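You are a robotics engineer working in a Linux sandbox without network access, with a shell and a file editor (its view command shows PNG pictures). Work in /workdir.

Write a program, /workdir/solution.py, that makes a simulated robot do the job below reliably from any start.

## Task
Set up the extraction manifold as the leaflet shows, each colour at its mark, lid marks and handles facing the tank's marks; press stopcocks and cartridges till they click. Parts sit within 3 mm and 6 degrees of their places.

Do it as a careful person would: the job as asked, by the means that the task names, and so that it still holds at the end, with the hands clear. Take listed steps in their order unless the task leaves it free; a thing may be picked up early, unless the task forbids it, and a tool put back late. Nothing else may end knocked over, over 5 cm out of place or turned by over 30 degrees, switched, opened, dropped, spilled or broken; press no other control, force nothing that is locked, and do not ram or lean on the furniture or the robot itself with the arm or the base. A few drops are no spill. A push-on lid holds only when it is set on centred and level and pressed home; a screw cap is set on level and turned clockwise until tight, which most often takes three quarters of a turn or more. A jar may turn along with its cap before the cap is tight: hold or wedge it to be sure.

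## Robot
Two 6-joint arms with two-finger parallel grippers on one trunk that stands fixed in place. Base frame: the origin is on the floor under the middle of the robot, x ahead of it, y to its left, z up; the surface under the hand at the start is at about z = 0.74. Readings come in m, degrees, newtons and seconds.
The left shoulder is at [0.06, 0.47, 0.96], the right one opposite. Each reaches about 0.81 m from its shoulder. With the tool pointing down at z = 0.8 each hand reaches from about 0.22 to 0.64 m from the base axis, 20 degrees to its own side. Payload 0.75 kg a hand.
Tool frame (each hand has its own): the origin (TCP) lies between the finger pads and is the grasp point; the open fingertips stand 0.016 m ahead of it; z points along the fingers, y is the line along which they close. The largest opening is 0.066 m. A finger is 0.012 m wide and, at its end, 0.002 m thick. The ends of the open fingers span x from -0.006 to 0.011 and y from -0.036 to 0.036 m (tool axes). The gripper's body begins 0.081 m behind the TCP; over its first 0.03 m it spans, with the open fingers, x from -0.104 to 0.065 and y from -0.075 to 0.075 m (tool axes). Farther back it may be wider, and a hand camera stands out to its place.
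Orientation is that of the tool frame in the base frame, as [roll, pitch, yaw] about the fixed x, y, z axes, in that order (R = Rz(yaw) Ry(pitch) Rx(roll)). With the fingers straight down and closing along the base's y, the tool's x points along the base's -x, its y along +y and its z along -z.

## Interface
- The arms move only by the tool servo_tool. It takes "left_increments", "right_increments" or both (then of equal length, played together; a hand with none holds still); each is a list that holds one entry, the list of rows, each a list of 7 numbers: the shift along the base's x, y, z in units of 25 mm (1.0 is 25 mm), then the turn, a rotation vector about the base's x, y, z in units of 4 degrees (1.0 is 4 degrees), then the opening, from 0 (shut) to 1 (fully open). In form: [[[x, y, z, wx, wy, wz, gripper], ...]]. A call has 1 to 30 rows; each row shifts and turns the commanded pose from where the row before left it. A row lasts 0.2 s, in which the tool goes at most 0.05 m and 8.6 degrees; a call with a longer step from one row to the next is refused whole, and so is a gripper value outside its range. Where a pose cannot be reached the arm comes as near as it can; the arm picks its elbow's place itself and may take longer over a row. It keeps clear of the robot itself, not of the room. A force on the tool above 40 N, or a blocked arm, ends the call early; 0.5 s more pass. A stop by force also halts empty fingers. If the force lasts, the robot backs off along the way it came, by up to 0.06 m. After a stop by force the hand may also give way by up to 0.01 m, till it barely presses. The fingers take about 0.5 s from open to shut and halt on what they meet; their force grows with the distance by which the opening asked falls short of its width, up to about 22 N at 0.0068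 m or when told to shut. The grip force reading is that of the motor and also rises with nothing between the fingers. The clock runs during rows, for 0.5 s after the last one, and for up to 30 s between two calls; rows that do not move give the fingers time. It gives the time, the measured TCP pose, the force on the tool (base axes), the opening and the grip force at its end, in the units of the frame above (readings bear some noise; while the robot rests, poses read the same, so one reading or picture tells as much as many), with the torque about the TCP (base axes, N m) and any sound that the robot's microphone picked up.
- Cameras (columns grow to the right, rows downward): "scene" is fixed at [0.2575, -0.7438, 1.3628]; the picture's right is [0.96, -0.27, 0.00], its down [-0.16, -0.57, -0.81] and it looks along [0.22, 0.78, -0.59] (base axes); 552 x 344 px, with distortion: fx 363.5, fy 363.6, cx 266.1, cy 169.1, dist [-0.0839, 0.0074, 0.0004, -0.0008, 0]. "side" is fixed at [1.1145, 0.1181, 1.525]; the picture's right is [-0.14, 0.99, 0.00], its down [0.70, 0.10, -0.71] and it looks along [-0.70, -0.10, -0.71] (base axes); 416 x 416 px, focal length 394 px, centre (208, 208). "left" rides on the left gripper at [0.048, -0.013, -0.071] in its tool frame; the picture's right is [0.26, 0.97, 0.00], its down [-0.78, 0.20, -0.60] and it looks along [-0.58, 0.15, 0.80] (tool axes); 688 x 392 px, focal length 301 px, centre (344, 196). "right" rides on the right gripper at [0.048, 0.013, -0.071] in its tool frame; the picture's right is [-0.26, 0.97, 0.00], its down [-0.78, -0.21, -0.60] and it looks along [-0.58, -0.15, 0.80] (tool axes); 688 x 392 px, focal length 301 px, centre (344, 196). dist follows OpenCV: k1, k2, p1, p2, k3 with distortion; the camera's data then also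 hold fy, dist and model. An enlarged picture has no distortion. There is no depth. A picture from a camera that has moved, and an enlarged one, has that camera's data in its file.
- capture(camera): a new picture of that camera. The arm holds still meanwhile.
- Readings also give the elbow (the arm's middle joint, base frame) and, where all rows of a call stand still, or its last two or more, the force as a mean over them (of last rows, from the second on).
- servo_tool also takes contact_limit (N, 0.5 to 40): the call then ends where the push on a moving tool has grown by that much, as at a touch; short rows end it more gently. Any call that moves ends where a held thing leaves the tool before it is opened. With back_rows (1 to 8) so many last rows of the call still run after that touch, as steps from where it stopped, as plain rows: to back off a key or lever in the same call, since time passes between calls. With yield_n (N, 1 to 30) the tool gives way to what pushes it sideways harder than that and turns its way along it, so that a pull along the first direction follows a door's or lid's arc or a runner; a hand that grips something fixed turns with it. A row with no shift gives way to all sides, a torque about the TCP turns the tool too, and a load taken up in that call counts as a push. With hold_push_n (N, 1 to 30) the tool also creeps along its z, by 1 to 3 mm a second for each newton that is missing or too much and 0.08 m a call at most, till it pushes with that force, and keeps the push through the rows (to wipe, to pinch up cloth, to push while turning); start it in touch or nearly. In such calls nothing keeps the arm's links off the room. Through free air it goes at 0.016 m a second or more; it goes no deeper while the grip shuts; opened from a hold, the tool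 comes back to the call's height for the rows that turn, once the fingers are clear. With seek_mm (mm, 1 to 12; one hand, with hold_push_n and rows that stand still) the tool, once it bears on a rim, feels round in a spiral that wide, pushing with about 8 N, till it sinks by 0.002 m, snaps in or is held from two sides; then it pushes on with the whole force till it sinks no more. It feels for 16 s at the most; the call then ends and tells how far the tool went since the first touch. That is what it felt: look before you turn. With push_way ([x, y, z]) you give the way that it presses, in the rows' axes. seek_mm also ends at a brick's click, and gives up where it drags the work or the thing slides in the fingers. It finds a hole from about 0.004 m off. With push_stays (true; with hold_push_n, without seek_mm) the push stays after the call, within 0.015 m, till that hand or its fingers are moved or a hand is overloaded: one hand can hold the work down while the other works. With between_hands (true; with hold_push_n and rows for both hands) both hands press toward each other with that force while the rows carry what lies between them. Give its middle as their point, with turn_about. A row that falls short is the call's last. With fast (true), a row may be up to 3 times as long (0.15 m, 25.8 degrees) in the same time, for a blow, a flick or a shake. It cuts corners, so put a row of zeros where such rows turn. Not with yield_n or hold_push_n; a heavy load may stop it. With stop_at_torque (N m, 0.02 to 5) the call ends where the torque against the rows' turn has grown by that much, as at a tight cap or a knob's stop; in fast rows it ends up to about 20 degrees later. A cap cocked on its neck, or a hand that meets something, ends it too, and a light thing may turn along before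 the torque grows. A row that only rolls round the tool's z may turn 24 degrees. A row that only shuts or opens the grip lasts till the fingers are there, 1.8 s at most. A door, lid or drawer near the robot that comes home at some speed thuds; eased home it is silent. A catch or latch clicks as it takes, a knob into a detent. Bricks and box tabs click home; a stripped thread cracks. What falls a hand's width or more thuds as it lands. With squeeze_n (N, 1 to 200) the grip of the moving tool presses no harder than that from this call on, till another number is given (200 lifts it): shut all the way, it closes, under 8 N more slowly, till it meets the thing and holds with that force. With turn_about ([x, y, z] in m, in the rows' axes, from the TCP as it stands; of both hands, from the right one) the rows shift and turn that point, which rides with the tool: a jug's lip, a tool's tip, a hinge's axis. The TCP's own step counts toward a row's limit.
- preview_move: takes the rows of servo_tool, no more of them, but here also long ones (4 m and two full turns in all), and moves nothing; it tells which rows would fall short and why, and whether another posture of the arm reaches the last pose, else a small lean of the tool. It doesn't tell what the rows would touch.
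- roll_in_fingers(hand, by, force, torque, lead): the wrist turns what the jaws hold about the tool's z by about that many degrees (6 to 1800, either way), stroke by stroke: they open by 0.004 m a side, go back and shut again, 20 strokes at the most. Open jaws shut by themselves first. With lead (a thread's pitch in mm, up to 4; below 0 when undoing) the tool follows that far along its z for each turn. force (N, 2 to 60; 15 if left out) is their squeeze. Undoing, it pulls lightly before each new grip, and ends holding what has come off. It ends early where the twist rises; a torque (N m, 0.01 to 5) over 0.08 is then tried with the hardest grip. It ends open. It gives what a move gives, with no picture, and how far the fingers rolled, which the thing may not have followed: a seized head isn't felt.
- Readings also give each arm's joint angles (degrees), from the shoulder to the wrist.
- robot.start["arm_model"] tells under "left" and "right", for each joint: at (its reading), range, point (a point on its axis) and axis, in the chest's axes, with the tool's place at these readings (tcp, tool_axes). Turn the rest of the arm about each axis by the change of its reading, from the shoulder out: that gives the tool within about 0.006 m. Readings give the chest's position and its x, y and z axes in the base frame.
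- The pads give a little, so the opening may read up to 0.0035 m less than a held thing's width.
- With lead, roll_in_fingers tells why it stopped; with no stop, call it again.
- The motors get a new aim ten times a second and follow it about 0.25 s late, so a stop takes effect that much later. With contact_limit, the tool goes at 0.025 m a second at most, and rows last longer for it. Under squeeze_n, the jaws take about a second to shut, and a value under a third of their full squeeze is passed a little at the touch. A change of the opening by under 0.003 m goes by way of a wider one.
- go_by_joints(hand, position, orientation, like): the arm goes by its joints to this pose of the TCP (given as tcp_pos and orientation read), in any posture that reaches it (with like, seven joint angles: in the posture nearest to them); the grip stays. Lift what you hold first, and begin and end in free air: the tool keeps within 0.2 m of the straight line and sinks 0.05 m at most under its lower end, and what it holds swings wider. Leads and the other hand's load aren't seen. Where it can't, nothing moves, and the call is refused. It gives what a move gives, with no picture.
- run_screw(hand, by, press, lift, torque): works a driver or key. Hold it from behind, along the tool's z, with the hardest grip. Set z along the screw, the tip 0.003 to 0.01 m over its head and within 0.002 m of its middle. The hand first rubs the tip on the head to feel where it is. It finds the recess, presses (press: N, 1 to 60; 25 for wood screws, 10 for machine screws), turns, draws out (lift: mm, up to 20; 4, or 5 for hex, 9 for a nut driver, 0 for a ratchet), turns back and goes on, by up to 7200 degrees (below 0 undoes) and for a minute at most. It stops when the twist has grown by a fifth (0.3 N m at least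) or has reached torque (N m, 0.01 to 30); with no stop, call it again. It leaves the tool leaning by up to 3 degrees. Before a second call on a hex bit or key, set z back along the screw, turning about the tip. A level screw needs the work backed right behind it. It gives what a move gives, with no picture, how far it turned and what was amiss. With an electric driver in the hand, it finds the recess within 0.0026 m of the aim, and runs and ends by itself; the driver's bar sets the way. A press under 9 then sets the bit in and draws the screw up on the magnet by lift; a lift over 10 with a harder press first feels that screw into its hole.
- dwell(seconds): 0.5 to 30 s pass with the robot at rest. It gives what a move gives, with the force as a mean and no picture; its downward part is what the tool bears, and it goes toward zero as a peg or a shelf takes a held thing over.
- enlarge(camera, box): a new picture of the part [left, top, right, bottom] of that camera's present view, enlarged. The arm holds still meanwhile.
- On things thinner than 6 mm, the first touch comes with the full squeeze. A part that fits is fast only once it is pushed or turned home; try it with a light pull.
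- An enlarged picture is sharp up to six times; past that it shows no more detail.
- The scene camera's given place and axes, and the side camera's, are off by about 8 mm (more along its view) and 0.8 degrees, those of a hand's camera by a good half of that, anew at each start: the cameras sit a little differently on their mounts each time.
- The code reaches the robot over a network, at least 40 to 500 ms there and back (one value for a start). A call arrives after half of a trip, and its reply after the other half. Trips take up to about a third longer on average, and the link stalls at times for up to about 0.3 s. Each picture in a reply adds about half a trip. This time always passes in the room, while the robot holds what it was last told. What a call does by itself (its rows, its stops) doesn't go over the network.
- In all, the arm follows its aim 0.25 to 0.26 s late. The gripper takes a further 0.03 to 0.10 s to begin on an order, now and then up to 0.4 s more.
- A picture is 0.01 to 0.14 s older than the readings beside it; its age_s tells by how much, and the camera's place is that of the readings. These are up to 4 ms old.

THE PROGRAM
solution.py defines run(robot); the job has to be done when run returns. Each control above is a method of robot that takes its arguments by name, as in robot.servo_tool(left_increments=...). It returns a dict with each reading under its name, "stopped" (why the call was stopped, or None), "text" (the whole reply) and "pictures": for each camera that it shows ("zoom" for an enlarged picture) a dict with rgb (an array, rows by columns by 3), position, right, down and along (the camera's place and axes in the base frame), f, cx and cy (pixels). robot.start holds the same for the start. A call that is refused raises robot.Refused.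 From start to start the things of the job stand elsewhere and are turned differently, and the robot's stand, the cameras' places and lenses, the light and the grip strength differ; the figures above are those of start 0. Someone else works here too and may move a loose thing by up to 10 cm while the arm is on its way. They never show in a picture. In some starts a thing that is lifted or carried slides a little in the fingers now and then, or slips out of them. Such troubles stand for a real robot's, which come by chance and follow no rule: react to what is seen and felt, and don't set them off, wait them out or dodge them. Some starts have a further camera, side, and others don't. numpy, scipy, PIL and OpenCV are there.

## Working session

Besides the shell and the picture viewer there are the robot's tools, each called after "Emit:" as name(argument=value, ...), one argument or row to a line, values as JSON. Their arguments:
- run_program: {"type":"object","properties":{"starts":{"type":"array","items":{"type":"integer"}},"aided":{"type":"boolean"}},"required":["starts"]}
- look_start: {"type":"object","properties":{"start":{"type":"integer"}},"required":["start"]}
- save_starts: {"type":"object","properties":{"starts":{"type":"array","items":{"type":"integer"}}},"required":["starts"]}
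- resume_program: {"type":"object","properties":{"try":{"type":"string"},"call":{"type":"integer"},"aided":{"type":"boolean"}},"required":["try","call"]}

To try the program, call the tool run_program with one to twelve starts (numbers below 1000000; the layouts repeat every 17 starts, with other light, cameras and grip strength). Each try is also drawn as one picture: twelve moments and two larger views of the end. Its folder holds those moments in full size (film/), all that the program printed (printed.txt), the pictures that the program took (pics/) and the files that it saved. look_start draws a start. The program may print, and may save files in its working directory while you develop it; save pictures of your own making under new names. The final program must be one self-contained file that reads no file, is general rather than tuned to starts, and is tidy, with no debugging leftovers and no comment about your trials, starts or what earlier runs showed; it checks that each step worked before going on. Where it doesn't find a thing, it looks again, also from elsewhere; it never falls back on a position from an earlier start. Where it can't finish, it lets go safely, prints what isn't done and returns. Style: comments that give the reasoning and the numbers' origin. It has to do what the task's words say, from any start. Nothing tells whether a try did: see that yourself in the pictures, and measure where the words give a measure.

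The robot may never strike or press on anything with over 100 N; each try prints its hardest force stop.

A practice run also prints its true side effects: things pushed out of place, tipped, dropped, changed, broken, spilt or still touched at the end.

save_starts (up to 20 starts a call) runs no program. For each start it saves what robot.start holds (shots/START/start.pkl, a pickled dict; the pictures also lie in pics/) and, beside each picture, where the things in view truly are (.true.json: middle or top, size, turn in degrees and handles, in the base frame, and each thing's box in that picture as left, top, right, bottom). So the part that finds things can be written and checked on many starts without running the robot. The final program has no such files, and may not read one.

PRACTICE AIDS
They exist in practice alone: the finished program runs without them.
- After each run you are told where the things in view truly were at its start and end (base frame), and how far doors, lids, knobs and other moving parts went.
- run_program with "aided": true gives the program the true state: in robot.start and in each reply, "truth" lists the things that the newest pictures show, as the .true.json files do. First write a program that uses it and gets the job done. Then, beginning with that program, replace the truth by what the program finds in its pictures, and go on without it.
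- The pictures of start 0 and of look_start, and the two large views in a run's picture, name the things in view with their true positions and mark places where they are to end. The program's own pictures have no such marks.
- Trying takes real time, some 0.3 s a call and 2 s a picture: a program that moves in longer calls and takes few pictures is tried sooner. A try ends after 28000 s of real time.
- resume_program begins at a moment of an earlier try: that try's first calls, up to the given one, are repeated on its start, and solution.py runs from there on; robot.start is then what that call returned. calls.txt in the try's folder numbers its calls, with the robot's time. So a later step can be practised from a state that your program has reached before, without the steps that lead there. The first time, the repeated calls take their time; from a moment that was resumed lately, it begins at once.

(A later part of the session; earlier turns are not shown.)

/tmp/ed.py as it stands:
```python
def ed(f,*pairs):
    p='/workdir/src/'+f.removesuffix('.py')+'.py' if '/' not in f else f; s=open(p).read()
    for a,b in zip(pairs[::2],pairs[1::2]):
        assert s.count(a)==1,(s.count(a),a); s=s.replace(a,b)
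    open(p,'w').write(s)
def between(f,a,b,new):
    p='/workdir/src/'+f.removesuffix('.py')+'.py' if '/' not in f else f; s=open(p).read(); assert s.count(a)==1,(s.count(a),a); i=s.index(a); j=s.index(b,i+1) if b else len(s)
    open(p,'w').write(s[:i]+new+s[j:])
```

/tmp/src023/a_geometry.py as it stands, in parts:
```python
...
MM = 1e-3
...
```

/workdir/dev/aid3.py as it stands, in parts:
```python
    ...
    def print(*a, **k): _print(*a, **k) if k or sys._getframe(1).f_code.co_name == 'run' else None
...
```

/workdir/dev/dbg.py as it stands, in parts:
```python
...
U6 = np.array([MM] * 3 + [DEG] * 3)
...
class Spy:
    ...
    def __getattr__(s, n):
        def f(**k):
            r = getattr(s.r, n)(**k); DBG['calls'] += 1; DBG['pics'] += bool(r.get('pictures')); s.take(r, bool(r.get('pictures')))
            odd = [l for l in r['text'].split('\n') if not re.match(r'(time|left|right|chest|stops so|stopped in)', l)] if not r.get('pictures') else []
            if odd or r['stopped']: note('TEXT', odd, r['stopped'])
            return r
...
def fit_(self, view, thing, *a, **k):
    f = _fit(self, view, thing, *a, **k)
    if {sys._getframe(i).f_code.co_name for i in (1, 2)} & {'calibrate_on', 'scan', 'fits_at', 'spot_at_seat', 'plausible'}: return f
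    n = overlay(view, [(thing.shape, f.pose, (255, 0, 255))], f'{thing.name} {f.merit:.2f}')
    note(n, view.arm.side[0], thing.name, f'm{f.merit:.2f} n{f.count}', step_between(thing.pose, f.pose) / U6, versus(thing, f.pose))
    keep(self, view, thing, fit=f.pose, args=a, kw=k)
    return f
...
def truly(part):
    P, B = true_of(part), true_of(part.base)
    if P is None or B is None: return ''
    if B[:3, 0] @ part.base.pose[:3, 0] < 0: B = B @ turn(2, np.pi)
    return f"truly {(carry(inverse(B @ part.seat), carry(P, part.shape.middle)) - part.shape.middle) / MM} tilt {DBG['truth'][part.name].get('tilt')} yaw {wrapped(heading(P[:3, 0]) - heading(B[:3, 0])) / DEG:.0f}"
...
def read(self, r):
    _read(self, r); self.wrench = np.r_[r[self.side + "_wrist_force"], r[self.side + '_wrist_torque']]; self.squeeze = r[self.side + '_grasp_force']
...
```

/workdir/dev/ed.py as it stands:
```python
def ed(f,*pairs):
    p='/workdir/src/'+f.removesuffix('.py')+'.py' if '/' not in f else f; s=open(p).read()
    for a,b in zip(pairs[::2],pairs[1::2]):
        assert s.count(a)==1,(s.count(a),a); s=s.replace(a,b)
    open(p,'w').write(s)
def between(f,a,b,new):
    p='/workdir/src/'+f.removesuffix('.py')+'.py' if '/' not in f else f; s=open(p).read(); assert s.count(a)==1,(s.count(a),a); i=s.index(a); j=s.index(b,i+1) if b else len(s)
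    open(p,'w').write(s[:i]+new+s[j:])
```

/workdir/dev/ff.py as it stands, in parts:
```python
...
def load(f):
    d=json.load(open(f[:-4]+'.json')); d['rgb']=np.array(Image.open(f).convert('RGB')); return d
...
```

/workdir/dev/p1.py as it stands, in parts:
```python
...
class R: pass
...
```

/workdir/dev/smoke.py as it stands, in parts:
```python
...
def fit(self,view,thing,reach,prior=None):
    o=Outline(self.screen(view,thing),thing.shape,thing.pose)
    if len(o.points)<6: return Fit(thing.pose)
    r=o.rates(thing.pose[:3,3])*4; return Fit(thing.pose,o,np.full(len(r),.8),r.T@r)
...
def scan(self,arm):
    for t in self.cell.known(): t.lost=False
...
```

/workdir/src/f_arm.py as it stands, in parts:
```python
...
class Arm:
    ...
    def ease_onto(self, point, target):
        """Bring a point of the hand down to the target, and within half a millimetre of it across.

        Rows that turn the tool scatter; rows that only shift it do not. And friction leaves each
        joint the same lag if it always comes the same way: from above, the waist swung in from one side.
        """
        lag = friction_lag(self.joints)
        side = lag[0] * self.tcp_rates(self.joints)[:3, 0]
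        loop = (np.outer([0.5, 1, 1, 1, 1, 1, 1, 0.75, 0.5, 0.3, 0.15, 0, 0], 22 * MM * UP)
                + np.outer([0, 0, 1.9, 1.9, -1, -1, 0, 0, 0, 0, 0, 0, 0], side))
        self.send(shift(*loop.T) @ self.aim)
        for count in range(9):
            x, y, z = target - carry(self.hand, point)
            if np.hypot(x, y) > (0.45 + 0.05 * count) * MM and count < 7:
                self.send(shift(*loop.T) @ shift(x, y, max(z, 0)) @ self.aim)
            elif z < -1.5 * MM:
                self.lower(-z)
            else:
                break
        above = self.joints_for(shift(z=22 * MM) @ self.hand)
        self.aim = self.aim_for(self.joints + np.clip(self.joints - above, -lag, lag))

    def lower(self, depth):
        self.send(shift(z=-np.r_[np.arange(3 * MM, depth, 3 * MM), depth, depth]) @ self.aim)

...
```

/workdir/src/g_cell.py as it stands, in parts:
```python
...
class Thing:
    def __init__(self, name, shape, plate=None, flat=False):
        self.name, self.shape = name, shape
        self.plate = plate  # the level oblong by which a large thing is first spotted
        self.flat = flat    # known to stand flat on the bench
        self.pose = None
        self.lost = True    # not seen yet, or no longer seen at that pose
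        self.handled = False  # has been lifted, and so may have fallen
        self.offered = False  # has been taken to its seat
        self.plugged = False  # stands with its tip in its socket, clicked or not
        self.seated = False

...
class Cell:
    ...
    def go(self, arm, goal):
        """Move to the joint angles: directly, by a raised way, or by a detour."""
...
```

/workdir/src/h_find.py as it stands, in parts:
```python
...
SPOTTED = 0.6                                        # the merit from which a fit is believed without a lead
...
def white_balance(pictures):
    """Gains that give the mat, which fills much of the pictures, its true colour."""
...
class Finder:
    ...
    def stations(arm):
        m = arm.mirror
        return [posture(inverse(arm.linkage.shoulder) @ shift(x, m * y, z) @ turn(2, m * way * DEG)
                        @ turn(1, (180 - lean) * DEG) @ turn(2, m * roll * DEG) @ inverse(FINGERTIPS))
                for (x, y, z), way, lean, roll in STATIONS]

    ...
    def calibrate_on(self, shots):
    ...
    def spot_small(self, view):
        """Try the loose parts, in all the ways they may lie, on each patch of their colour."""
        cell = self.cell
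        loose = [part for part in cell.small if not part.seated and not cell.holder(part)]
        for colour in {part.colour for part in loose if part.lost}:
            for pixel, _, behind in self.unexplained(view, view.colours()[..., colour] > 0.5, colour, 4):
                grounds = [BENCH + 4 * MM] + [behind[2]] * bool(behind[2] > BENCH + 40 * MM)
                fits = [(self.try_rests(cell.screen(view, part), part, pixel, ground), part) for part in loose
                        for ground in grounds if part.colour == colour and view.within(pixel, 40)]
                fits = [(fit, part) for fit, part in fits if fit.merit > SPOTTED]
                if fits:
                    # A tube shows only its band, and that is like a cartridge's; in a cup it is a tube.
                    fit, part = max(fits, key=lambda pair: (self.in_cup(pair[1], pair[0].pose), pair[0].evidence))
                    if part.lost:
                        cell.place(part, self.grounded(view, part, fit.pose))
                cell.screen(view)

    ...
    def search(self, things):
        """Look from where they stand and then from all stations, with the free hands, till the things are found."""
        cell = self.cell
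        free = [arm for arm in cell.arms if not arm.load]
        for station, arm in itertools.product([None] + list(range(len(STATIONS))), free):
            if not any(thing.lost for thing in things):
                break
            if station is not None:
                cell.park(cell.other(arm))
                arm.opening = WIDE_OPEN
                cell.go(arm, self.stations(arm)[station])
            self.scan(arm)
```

```bash
cd /workdir/dev; python3 - <<'E'
from ed import *
ed('f_arm','''                self.lower(-z)
''','''                self.lower(min(-z, 2 * MM - 0.6 * z))  # the next loop comes down faster, and farther
''')
ed('g_cell','''        self.handled = False  #''','''        self.overlooked = 0   # in so many whole searches; each makes the next one less strict
        self.handled = False  #''')
ed('h_find','''for fit, part in fits if fit.merit > SPOTTED]''','''for fit, part in fits if fit.merit > SPOTTED - 0.06 * part.overlooked]''',
'''                cell.go(arm, self.stations(arm)[station])
            self.scan(arm)
''','''                cell.go(arm, self.stations(arm)[station])
            self.scan(arm)
        for thing in things:
            thing.overlooked += thing.lost
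''')
s=open('dbg.py').read()
s=s.replace("if {sys._getframe(i).f_code.co_name for i in (1, 2)} &","if thing.pose is None or {sys._getframe(i).f_code.co_name for i in (1, 2, 3)} &")
s=s.replace("        def f(**k):\n","        def f(**k):\n            if time.time() - T0 > globals().get('MAXREAL', 4300): globals()['MAXREAL'] = 1e9; raise SystemExit\n").replace("U6 = ","T0 = time.time(); U6 = ")
s=s.replace("if P is None or B is None: return ''","if P is None or B is None or part.base.pose is None: return ''")
open('dbg.py','w').write(s)
E
export OPENBLAS_NUM_THREADS=1; (python3 smoke.py 3 2>&1 | tail -3 | cut -c1-200) & python3 smoke.py 10 2>&1 | tail -3 | cut -c1-200; wait; cat g8.py | head -30; ls -t *.py | head -30 | tr '\n' ' '; grep -l "calibrate_on" *.py
```

```text
rr1.3 rr0.3 rt0.0 rt-1.0 yt0.0 yt-1.0 gt0.0 gt-1.0 bt0.3 bt-0.7 ll0.5 ll-0.6 rs1.9 rs1.8 rs-1.0 ys3.4 ys3.4 ys-0.2 gs0.3 gs-0.8 bs2.0 bs1.8 bs-0.9 rc1.0 rc-0.5 yc0.3 yc-0.8 gc0.3 gc-0.7 bc1.5 bc0.3 Th
10 [225, 176] 47
rr1.9 rr0.5 rt1.5 rt0.3 yt2.2 yt0.9 gt2.5 gt1.2 bt2.3 bt2.2 bt-0.6 ll1.5 ll-0.8 rs2.3 rs2.3 rs-0.6 ys2.1 ys2.1 ys-0.8 gs3.1 gs2.9 gs-0.5 bs3.8 bs3.4 bs0.2 rcinf SLIDE 4.828369684366786 (89,z99 l20) [-
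rc5.4 rc0.3 yc0.3 yc-0.8 gc1.9 gc0.0 bc1.8 bc-0.2 The manifold is set up.
3 [247, 182] 52
from v1 import *
class Th:
    def __init__(s,t): s.name=t['name']; s.shape=shape_of(s.name); s.true=true_pose(t); s.pose=s.true.copy(); s.flat='board' in s.name or 'tank' in s.name
    def resting(s):
        p=shift(*s.pose[:2,3],BENCH if s.flat else BENCH+.004)@turn(2,heading(s.pose[:3,0]))
        return p,(belief(1e3,.3,.1,1e3) if s.flat else belief(1e3,5,3,1e3))
for r in sorted(glob.glob('/workdir/runs/007_*')):
    s=int(r.split('start')[1]); L=util0.pics(r.split('/')[-1]); T=truth(s)
    for e in L: T.update({t['name']:t for t in e.get('truth',[]) if t['name'] not in T})
    things=[Th(t) for n,t in T.items() if n.split()[0] not in CN and t.get('tilt',0)<1 and 'leaflet' not in n]; K={}; SS=[]; ALL=[]
    for h in('left','right'):
        E=[e for e in L if e['cam']==h]; e=E[1]
        mount=inverse(base0.rd(e['state'],h))@campose(e['p']); v=View(e['p'],inverse(FINGERTIPS)@mount); S=Shape(finger_solids(e['state'][h+'_gripper_width'],1))
        P,m=slide(v,S,np.eye(4),.012,.0005,False); f=refine([v],S,P,belief(5,8,.3,.3),2*MM); f=refine([v],S,f.pose,belief(5,8,.3,.3),1*MM,np.eye(4))
        K[h]=k=Linkage(shift(*base0.SH[h]),inverse(f.pose)@v.pose)
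        for e in E:
            q=nearest_posture(postures(inverse(k.shoulder)@campose(e['p'])@inverse(mount)),base0.rq(e['state'],h))
            ALL.append((h,q,e['file'],e['box'],e['state'][h+'_gripper_width']))
            if e['box'] is not None: continue
            for t in things:
                v=View(e['p'],k.camera(q),screens=[(Hand.at(0).screen,k.hand(q))]+[(o.shape,o.pose) for o in things if o is not t])
                if not v.within(v.project(carry(t.true,t.shape.middle))[0],-80): continue
                Q,m=slide(v,t.shape,t.true,.04,.002,level=False); v.screens=v.screens[:1]+[(o.shape,Q@inverse(t.true)@o.pose) for o in things if o is not t]; f=refine([v],t.shape,Q,belief(15,15,3,3),4*MM); f=refine([v],t.shape,f.pose,belief(15,15,3,3),3*MM)
                if f.merit>.55 and f.count>60: SS.append(Sighting(k,q,v.pose,t,f))
    calibrate(list(K.values()),SS)
    print(s,[sum(x.linkage is k for x in SS) for k in K.values()],'chi',np.median([(lambda m:m@x.information@m)(step_between(x.pose(),x.thing.pose)) for x in SS]).round(1),' '.join(f"{t.name.split()[-2][:4]}{(step_between(t.true,t.pose)/U)[[0,1,2,5]].round(1)}" for t in things), K['right'].errors[:6]/DEG)
    pickle.dump(dict(K={h:(k.lens,k.errors) for h,k in K.items()},ALL=ALL),open(f'/workdir/dev/cal{s}.pkl','wb'))
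dbg.py r6.py r5.py r4.py r3.py r2.py r1.py ff2.py ff.py z6.py z5.py smoke.py st.py z4.py w7.py w6.py w5.py ed.py z3.py z2.py z1.py f4.py m3.py m2.py aid3.py p1.py f3.py w3.py f2.py p6.py dbg.py
f1.py
f2.py
f3.py
```

```bash
cd /workdir/dev; cat > r7.py <<'E'
# replay calibration: r7.py runs...
from p1 import *
for run in sys.argv[1:]:
    S=pickle.load(open(f'/workdir/runs/{run}/shots.pkl','rb')); r=R(); r.start=pickle.load(open('/workdir/shots/0/start.pkl','rb')); c=Cell(r); A={a.side:a for a in c.arms}
    for s,(lens,gains,q) in S['arms'].items(): A[s].linkage.lens=lens; A[s].gains=white_balance([p for t,_,p in S['shots'] if t==s]); A[s].joints=q
    Finder(c).calibrate_on([(A[s],q,p) for s,q,p in S['shots']]); o=[]
    for t in c.large:
        T=S['truth'].get(t.name); o.append(t.name[:4]+(' LOST' if t.lost else ' ?' if T is None else ' %.0f'%(np.linalg.norm(t.middle-T['centre'])/MM)))
    print(run,*o,[round(np.linalg.norm(a.linkage.errors[12:15])/MM,1) for a in c.arms],flush=True)
E
export OPENBLAS_NUM_THREADS=1; python3 r7.py 024_start{27,19,20,22,23} > /tmp/1.txt & python3 r7.py 024_start{24,28,29,30} 023_start7 > /tmp/2.txt; wait; cat /tmp/[12].txt | sed 's/np.float64//g'
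```

```text
024_start27 tank 2 lid 4 rack 78 tube 3 cart 1 leaf 8 [(1.2), (1.3)]
024_start19 tank 6 lid 7 rack 8 tube 7 cart 3 leaf ? [(0.7), (0.2)]
024_start20 tank 11 lid 13 rack 9 tube 12 cart 8 leaf ? [(0.6), (0.8)]
024_start22 tank 5 lid 3 rack 3 tube 3 cart 7 leaf ? [(0.6), (0.5)]
024_start23 tank 8 lid 7 rack 7 tube 7 cart 6 leaf ? [(1.1), (0.9)]
024_start24 tank 4 lid 6 rack 6 tube 5 cart 3 leaf ? [(0.9), (0.6)]
024_start28 tank 3 lid 4 rack 4 tube 3 cart 4 leaf ? [(1.0), (0.9)]
024_start29 tank 6 lid 7 rack 7 tube 7 cart 7 leaf ? [(1.3), (0.7)]
024_start30 tank 3 lid 4 rack 4 tube 4 cart 3 leaf ? [(1.2), (1.5)]
023_start7 tank 3 lid 5 rack 6 tube 5 cart 3 leaf ? [(6.8), (1.2)]
```

```bash
cd /workdir; wc -l src/*.py; cat src/h_find.py
```

```text
   106 src/a_geometry.py
   150 src/b_shapes.py
   133 src/c_models.py
   268 src/d_vision.py
   130 src/e_kinematics.py
   239 src/f_arm.py
   238 src/g_cell.py
   338 src/h_find.py
   319 src/i_plan.py
   162 src/j_parts.py
   183 src/k_steps.py
   285 src/l_fit.py
   114 src/m_job.py
  2665 total
# ------------------------------------------------------------------------------------------
# Finding things anywhere on the bench.
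# ------------------------------------------------------------------------------------------

# From where the right hand looks round, and the left one mirrored: the fingertips' place, then
# the heading, lean and roll of the tool. They are high enough to clear all that stands on the
# bench, show it from all sides, and turn the wrist many ways, which the calibration needs.
STATIONS = [((0.22, -0.33, 1.17), 10, -8, 0), ((0.45, -0.47, 1.12), 90, -8, 0), ((0.50, -0.33, 1.06), 140, -5, 0),
            ((0.47, -0.17, 1.07), 90, 12, 0), ((0.25, -0.10, 1.12), 10, 0, 0), ((0.40, -0.25, 1.05), 15, 30, 0),
            ((0.42, -0.02, 1.06), 50, 50, 130), ((0.47, -0.22, 1.06), -85, -10, 0)]
WORKPLACE = np.array([[0.18, -0.62], [0.80, 0.62]])  # the part of the bench within the arms' reach
MAT_COLOUR = np.array([0.78, 1, 0.90])               # of the bench's mat, where white comes out white
SPOTTED = 0.6                                        # the merit from which a fit is believed without a lead


def in_workplace(points):
    return ((points[..., :2] > WORKPLACE[0]) & (points[..., :2] < WORKPLACE[1])).all(-1)


def white_balance(pictures):
    """Gains that give the mat, which fills much of the pictures, its true colour."""
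    rgb = np.concatenate([picture["rgb"][::4, ::4].reshape(-1, 3) for picture in pictures]).astype(float)
    rgb = rgb[(rgb[:, 1] > 70) & (rgb[:, 1] < 240)]
    tints, mat = rgb / rgb[:, 1:2], MAT_COLOUR
    for width in (0.14, 0.1, 0.06):
        alike = tints[np.abs(tints - mat).max(1) < width]
        mat = np.median(alike, 0) if len(alike) > 500 else mat
    return MAT_COLOUR / mat


def plate_guesses(view, plate, ground, count=4):
    """Level poses of a thing at which the four sides of its plate lie best on edges, each with its score."""
    mesh, size = 6 * MM, 224  # of a map of the bench at the plate's height
    middle, sides = plate.corners.mean(0), np.ptp(plate.corners, axis=0)[:2] / mesh
    line = (np.arange(size) - size // 2) * mesh
    centre = np.r_[WORKPLACE.mean(0), ground]
    points = centre + np.stack(np.broadcast_arrays(line, line[:, None], plate.corners[:, 2].max()), -1)
    pixels, _ = view.project(points)
    unhidden = np.kron(view.cast(points[::2, ::2].reshape(-1, 3))[0].reshape(size // 2, -1) > 0.7, np.ones((2, 2)))
    shown = cv2.erode(np.float32(view.within(pixels) * unhidden), None, iterations=3)
    rgb = pick_pixels(view.blurred(1.5), pixels)
    slopes = 2 * np.dstack(np.gradient(rgb @ EDGE_MIX[plate.paint])[::-1])
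    slopes *= (shown / np.maximum(cv2.blur(rgb.mean(2), (3, 3)), 110) / FULL_EDGE[plate.paint])[..., None]
    guesses = []
    for angle in range(0, 180, 4):
        frame, score = shift(*centre) @ turn(2, angle * DEG), np.zeros((size, size), np.float32)
        warp = cv2.getRotationMatrix2D((size // 2, size // 2), angle, 1)
        for k, (across, along) in enumerate((sides, sides[::-1])):
            rise = cv2.warpAffine(cv2.transform(slopes, frame[None, :2, k]), warp, (size, size), flags=cv2.INTER_NEAREST)
            edges = sum(np.roll(cv2.dilate(np.clip(sign * rise, 0, 1), None), round(sign * across / 2), 1 - k)
                        for sign in (1, -1))
            score += cv2.boxFilter(edges, -1, (int(along), 3) if k else (3, int(along)), normalize=False)
        _, best, _, (column, row) = cv2.minMaxLoc(score)
        guesses.append((best / 6 / sides.sum(), frame @ shift(line[column], line[row])))
    kept = []
    for score, pose in sorted(guesses, key=lambda guess: -guess[0]):
        if len(kept) < count and not any(np.less(apart(pose, other), (0.02, 14 * DEG)).all() for _, other in kept):
            kept.append((score, pose))
    return [(score, pose @ turn(2, half) @ shift(*-middle[:2])) for score, pose in kept for half in (0, np.pi)]


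def mark_guesses(view, shape, ground):
    """Level poses at which two of the shape's coloured marks lie on patches of their colours, with scores."""
    marks = {solid.paint: solid.corners.mean(0) for solid in shape.solids if solid.paint in COLOURS}
    spots = {colour: view.at_height(view.patches(view.colours()[..., colour] > 0.5, 8)[0], ground + mark[2])
             for colour, mark in marks.items()}
    guesses = []
    for a, b in itertools.combinations(marks, 2):
        for p, q in itertools.product(spots[a], spots[b]):
            if abs(np.linalg.norm(q - p) / (marks[b] - marks[a])[0] - 1) < 0.15:
                pose = shift(*(p + q) / 2) @ turn(2, heading(q - p)) @ shift(*-(marks[a] + marks[b]) / 2)
                met = sum((np.linalg.norm(spots[c] - carry(pose, marks[c]), axis=1) < 8 * MM).any() for c in marks)
                if not any(np.abs(pose - other).max() < 0.03 for _, other in guesses):
                    guesses.append((met / 3, pose))
    return guesses


def tumbled_guesses(view, thing, ground):
    """Poses, with scores, of a long thing that has fallen: it may lie on any side, or lean on something."""
    for (_, level), roll in itertools.product(plate_guesses(view, thing.plate, ground), range(0, 360, 18)):
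        pose = level @ turn(0, roll * DEG)
        pose[2, 3] += ground - carry(pose, thing.shape.corners)[:, 2].min()
        middle, pixel = carry(pose, thing.shape.middle), view.project(carry(level, thing.shape.middle))[0]
        yield slide(view, thing.shape, shift(*view.at_height(pixel, middle[2]) - middle) @ pose, 30 * MM, 3 * MM)[::-1]


class Finder:
    def __init__(self, cell):
        self.cell = cell
        self.scanned = collections.deque(maxlen=8)  # the latest whole views

    @staticmethod
    def stations(arm):
        m = arm.mirror
        return [posture(inverse(arm.linkage.shoulder) @ shift(x, m * y, z) @ turn(2, m * way * DEG)
                        @ turn(1, (180 - lean) * DEG) @ turn(2, m * roll * DEG) @ inverse(FINGERTIPS))
                for (x, y, z), way, lean, roll in STATIONS]

    def find_fingers(self, arm):
        """See where the fingertips are in the hand's camera, which sits a little differently each time."""
        arm.grip(30 * MM)
        arm.opening = WIDE_OPEN
        fingers, prior, fits = Shape(finger_solids(arm.gap, 2)), belief(10, 15, 0.3, 0.3), []
        view = self.cell.view(arm, carry(arm.hand, fingers.corners[fingers.corners[:, 2] == 0]), 14 * MM)
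        view.pose, view.screens = arm.linkage.lens, []
        for depth in np.arange(-24, 25, 4) * MM:  # its place is off by about 5 mm, and by more along its view
            pose = slide(view, fingers, shift(*unit(LENS) * depth), 16 * MM, 0.5 * MM, level=False)[0]
            fits.append(refine(view, fingers, refine(view, fingers, pose, prior, 2 * MM).pose, prior, 1 * MM, np.eye(4)))
        return max(fits, key=lambda fit: fit.merit)

    def look_round(self, arm):
        """Visit all stations; gives the joint angles and the picture at each."""
        shots, found, alike = [], [], []
        for joints in self.stations(arm):
            with contextlib.suppress(Trouble):
                self.cell.go(arm, joints)
                picture = arm.picture()
                shots.append((arm, arm.joints, picture))
                # An edge behind the fingers may mislead, so they are looked at till three pictures agree.
                if len(alike) < 3 and (fit := self.find_fingers(arm)).merit > FOUND:
                    found.append(step_between(np.eye(4), fit.pose))
                    alike = max(([a for a in found if np.linalg.norm((a - b)[:3]) < 1.5 * MM] for b in found), key=len)
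        if not alike:
            raise Trouble(f"the {arm.side} camera does not show the fingers")
        arm.linkage.lens = inverse(nudged(np.eye(4), np.mean(alike, 0))) @ arm.linkage.lens
        self.cell.park(arm)
        arm.gains = white_balance([picture for _, _, picture in shots])
        return shots

    def survey(self):
        """Find the large things, calibrate the arms on them, and then find the small ones."""
        cell = self.cell
        for arm in cell.arms:
            with contextlib.suppress(Trouble):
                arm.glide(shift(z=max(1.06 - arm.hand[2, 3], 0.01)) @ arm.hand, 25 * MM)
            cell.park(arm)
        self.calibrate_on([shot for arm in cell.arms for shot in self.look_round(arm)])
        self.search(cell.large + cell.small)

    def calibrate_on(self, shots):
        cell = self.cell
        landmarks = [thing for thing in cell.large if thing is not cell.leaflet]
        # At first the cameras point some degrees off, and the pictures disagree by up to 50 mm.
        for slack, prior in ((50, belief(15, 15, 3, 3)), (15, belief(8, 6, 2, 2)), (3, belief(4, 4, 1, 1))):
            views = []
            for arm, joints, picture in shots:
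                with arm.supposing(joints):
                    views.append(cell.view_of(arm, picture))
            for thing in landmarks:
                if thing.lost:
                    self.spot_large(views, thing, belief(15, 15, 4, 6))
            sightings = []
            for thing, view in itertools.product(cell.known(), views):
                fit = cell.fit(view, thing, slack * MM, prior)
                if fit.merit > FOUND and fit.count > 50:
                    sightings.append(Sighting(view.arm.linkage, view.joints, view.pose, thing, fit))
            calibrate([arm.linkage for arm in cell.arms], sightings)
            for thing in landmarks:
                thing.lost = not any(sighting.thing is thing for sighting in sightings)
        self.spot_large(views, cell.leaflet, cell.leaflet.prior)
        self.find_bench(views)

    def find_bench(self, views):
        """The bench reaches at least as far as two pictures show its mat, or things stand on it."""
        grid = np.stack(np.meshgrid(np.arange(0.1, 0.8, 0.01), np.arange(-0.7, 0.7, 0.01), BENCH), -1)[:, :, 0]
        votes = np.zeros(grid.shape[:2], np.uint8)
        for view in views:
            pixels = view.project(grid)[0]
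            rgb = pick_pixels(view.blurred(1.5), pixels)
            votes += view.within(pixels) & (np.abs(rgb / (rgb[..., 1:2] + 1) - MAT_COLOUR).max(2) < 0.09)
        points = np.vstack([grid[cv2.erode(votes, None) >= 2]] + [thing.middle for thing in self.cell.known()])
        if not len(points):
            raise Trouble("the bench is not in sight")
        self.cell.bench = np.percentile(points[:, :2], (0.5, 99.5), axis=0)

    def spot_large(self, views, thing, prior):
        cell, guesses = self.cell, []
        ground = thing.pose[2, 3] if thing.seated else BENCH + 4 * MM
        for view in views:
            found = plate_guesses(cell.screen(view, thing), thing.plate, ground) + mark_guesses(view, thing.shape, ground)
            if thing.handled and not thing.seated:
                found += [*tumbled_guesses(view, thing, ground), *tumbled_guesses(view, thing, BENCH + TANK_RIM * MM)]
            guesses += [(score, pose, view) for score, pose in found]
        # Of the leaflet a picture seldom shows more than one corner, but that clearly.
        best, merit, evidence = (Fit(None), SPOTTED, 9) if thing is cell.leaflet else (Fit(None), FOUND, 18)
        for rank, (_, pose, view) in enumerate(sorted(guesses, key=lambda guess: -guess[0])[:32]):
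            if best.count and rank >= 8 and not thing.handled:
                break
            pose = refine(cell.screen(view, thing, pose), thing.shape, pose, belief(15, 10, 6, 6), 10 * MM).pose
            level = shift(*pose[:2, 3], BENCH) @ turn(2, heading(pose[:3, 0]))
            fit = refine(view, thing.shape, pose, prior, 4 * MM, level if thing.flat else pose)
            if fit.merit > merit and fit.evidence > max(best.evidence, evidence) and self.plausible(thing, fit):
                best = fit
        if best.count:
            cell.place(thing, best.pose)

    def plausible(self, thing, fit):
        """A loose thing is not inside another. One that may lie on any side must be seen from two places."""
        cell, eye = self.cell, fit.outline.view.pose
        if thing in cell.manifold():
            return True
        solid = [(other.shape, other.pose) for other in {*cell.manifold()[1:], cell.lid, cell.leaflet} - {thing}
                 if not other.lost]
        if np.mean(Cell.room(carry(fit.pose, thing.shape.skin)[:, None], 0, solid, bench=False) < 3 * MM) > 0.15:
            return False
        others = (cell.fit(view, thing, 5 * MM, belief(3, 3, 4, 2), fit.pose)
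                  for view in self.scanned if apart(view.pose, eye)[0] > 0.1)
        return not thing.handled or any(min(other.merit, fit.merit) > 0.67 and other.count > 80 for other in others)

    def specks(self, view):
        """The small bright or coloured patches in the view that no known thing explains: paint and place."""
        whiteness = view.blurred(0.8).min(2)
        ground = cv2.morphologyEx(whiteness, cv2.MORPH_OPEN, np.ones((25, 25), np.uint8))
        masks = {colour: view.colours()[..., colour] > 0.5 for colour in COLOURS}
        masks[WHITE] = whiteness > 1.15 * ground + 15
        found = [(min(area, 300) * (1 if paint == WHITE else 5), paint, point) for paint, mask in masks.items()
                 for _, area, point in self.unexplained(view, mask, paint, 80 if paint == WHITE else 15)]
        return [speck[1:] for speck in sorted(found, key=lambda speck: -speck[0])]

    def unexplained(self, view, mask, paint, least):
        """Pixel, area (mm2) and the point behind it, for each patch of the mask where that paint isn't expected."""
        self.cell.screen(view)
        eye, leaflet = view.pose[:3, 3], self.cell.leaflet
        margin = 4 * MM * np.array(list(itertools.product((0, -1, 1), repeat=2))) @ view.pose[:3, :2].T
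        for pixel, count in zip(*view.patches(mask)):
            point = view.at_height(pixel, BENCH)
            area = count * (view.project(point)[1] / view.focal / MM) ** 2
            if least < area < 3000 and in_workplace(point):
                hits, paints = view.cast(point + margin)
                point = eye + (point - eye) * min(hits[0], 1)
                # The labels' letters, the gauge's brass and the leaflet's drawings have these colours too.
                motley = (WHITE in paints and area < 50) or PLAIN in paints[hits < 1] or (
                    not leaflet.lost and Cell.room(point[None], 0, [(leaflet.shape, leaflet.pose)], False) < 1 * MM)
                if hits[0] > 0.4 and paint not in paints and not motley:
                    yield pixel, area, point

    def spot_small(self, view):
        """Try the loose parts, in all the ways they may lie, on each patch of their colour."""
        cell = self.cell
        loose = [part for part in cell.small if not part.seated and not cell.holder(part)]
        for colour in {part.colour for part in loose if part.lost}:
            for pixel, _, behind in self.unexplained(view, view.colours()[..., colour] > 0.5, colour, 4):
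                grounds = [BENCH + 4 * MM] + [behind[2]] * bool(behind[2] > BENCH + 40 * MM)
                fits = [(self.try_rests(cell.screen(view, part), part, pixel, ground), part) for part in loose
                        for ground in grounds if part.colour == colour and view.within(pixel, 40)]
                fits = [(fit, part) for fit, part in fits if fit.merit > SPOTTED - 0.06 * part.overlooked]
                if fits:
                    # A tube shows only its band, and that is like a cartridge's; in a cup it is a tube.
                    fit, part = max(fits, key=lambda pair: (self.in_cup(pair[1], pair[0].pose), pair[0].evidence))
                    if part.lost:
                        cell.place(part, self.grounded(view, part, fit.pose))
                cell.screen(view)

    def in_cup(self, part, pose):
        board = self.cell.boards[0]
        return part in self.cell.tubes and not board.lost and pose[2, 2] > 0.95 and any(
            np.linalg.norm(carry(board.pose @ cup.frame, np.zeros(3))[:2] - pose[:2, 3]) < 15 * MM
            for cup in board.shape.solids if isinstance(cup, Round))

    @staticmethod
    def try_rests(view, part, pixel, ground):
        tries = []
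        for rest in part.rests:
            tint = carry(rest, part.tint)
            pose = shift(*view.at_height(pixel, ground + tint[2]) - tint) @ rest
            tries.append(slide(view, part.shape, pose, 12 * MM, 1.3 * MM))
        fits = [refine(view, part.shape, pose, belief(10, 5, 12, 15), 4 * MM)
                for pose, _ in sorted(tries, key=lambda pair: -pair[1])[:8]]
        best = max(fits, key=lambda fit: fit.evidence)
        return refine(view, part.shape, best.pose, belief(10, 5, 12, 15), 2 * MM)

    def grounded(self, view, part, pose):
        """One picture tells depth poorly: move the part along the line of sight onto what is under it."""
        corners, eye = carry(pose, part.shape.corners), view.pose[:3, 3]
        lowest = corners[corners[:, 2].argmin()]
        ground = BENCH
        for thing in self.cell.known(self.cell.small + [self.cell.leaflet]):
            top = carry(thing.pose, thing.plate.corners)[:, 2].max()
            if (np.abs(carry(inverse(thing.pose), lowest))[:2] < thing.plate.corners.max(0)[:2]).all():
                ground = max(ground, top if top < lowest[2] + 15 * MM else 0)
        if abs(ground - lowest[2]) > 15 * MM:
            return pose
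        return shift(*(eye - lowest) * (ground - lowest[2]) / (eye[2] - lowest[2])) @ pose

    def spot_at_seat(self, arm, part):
        """A part that was lost at its seat may have fallen into it, or hang on a rim."""
        cell, poses = self.cell, part.base.pose @ part.snags
        view = cell.view(arm, carry(poses, part.shape.corners).reshape(-1, 3), 15 * MM)
        fits = [cell.fit(view, part, 8 * MM, belief(6, 3, 4, 6), pose) for pose in poses]
        best = max(fits, key=lambda fit: fit.evidence)
        if best.merit > SPOTTED and best is fits[0]:
            cell.place(part, poses[0])
            part.plugged, part.seated = bool(part.stopcock), not part.stopcock
        elif best.merit > SPOTTED:
            cell.place(part, best.pose)

    def scan(self, arm):
        """From where the arm stands, see whether the large things are still in place, and look for lost things."""
        cell = self.cell
        for part in cell.large + cell.small:
            if part.lost and part.offered and not (part.seated or part.plugged or part.base.lost):
                self.spot_at_seat(arm, part)
        view = cell.view(arm)
        self.scanned.append(view)
        for thing in cell.large:
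            covered = (thing is cell.rack and thing.seated) or (thing is cell.tank and cell.lid.seated)
            if covered or cell.holder(thing):
                continue
            if not thing.lost and thing is not cell.leaflet:
                fit = cell.fit(view, thing, 8 * MM)
                if fit.count > 70 and fit.merit < 0.25:
                    cell.lose(thing)
            if thing.lost:
                self.spot_large([view], thing, thing.prior)
        enlarged = []
        for paint, point in self.specks(view) if any(part.lost for part in cell.small) else ():
            sought = any(part.lost and paint in part.shape.paints for part in cell.small)
            near = enlarged + [part.middle for part in cell.small if not part.lost and paint in part.shape.paints]
            if sought and len(enlarged) < 8 and all(np.linalg.norm(point - other) > 20 * MM for other in near):
                enlarged.append(point)
                self.spot_small(cell.view(arm, point[None], 60 * MM))

    def search(self, things):
        """Look from where they stand and then from all stations, with the free hands, till the things are found."""
        cell = self.cell
        free = [arm for arm in cell.arms if not arm.load]
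        for station, arm in itertools.product([None] + list(range(len(STATIONS))), free):
            if not any(thing.lost for thing in things):
                break
            if station is not None:
                cell.park(cell.other(arm))
                arm.opening = WIDE_OPEN
                cell.go(arm, self.stations(arm)[station])
            self.scan(arm)
        for thing in things:
            thing.overlooked += thing.lost
```

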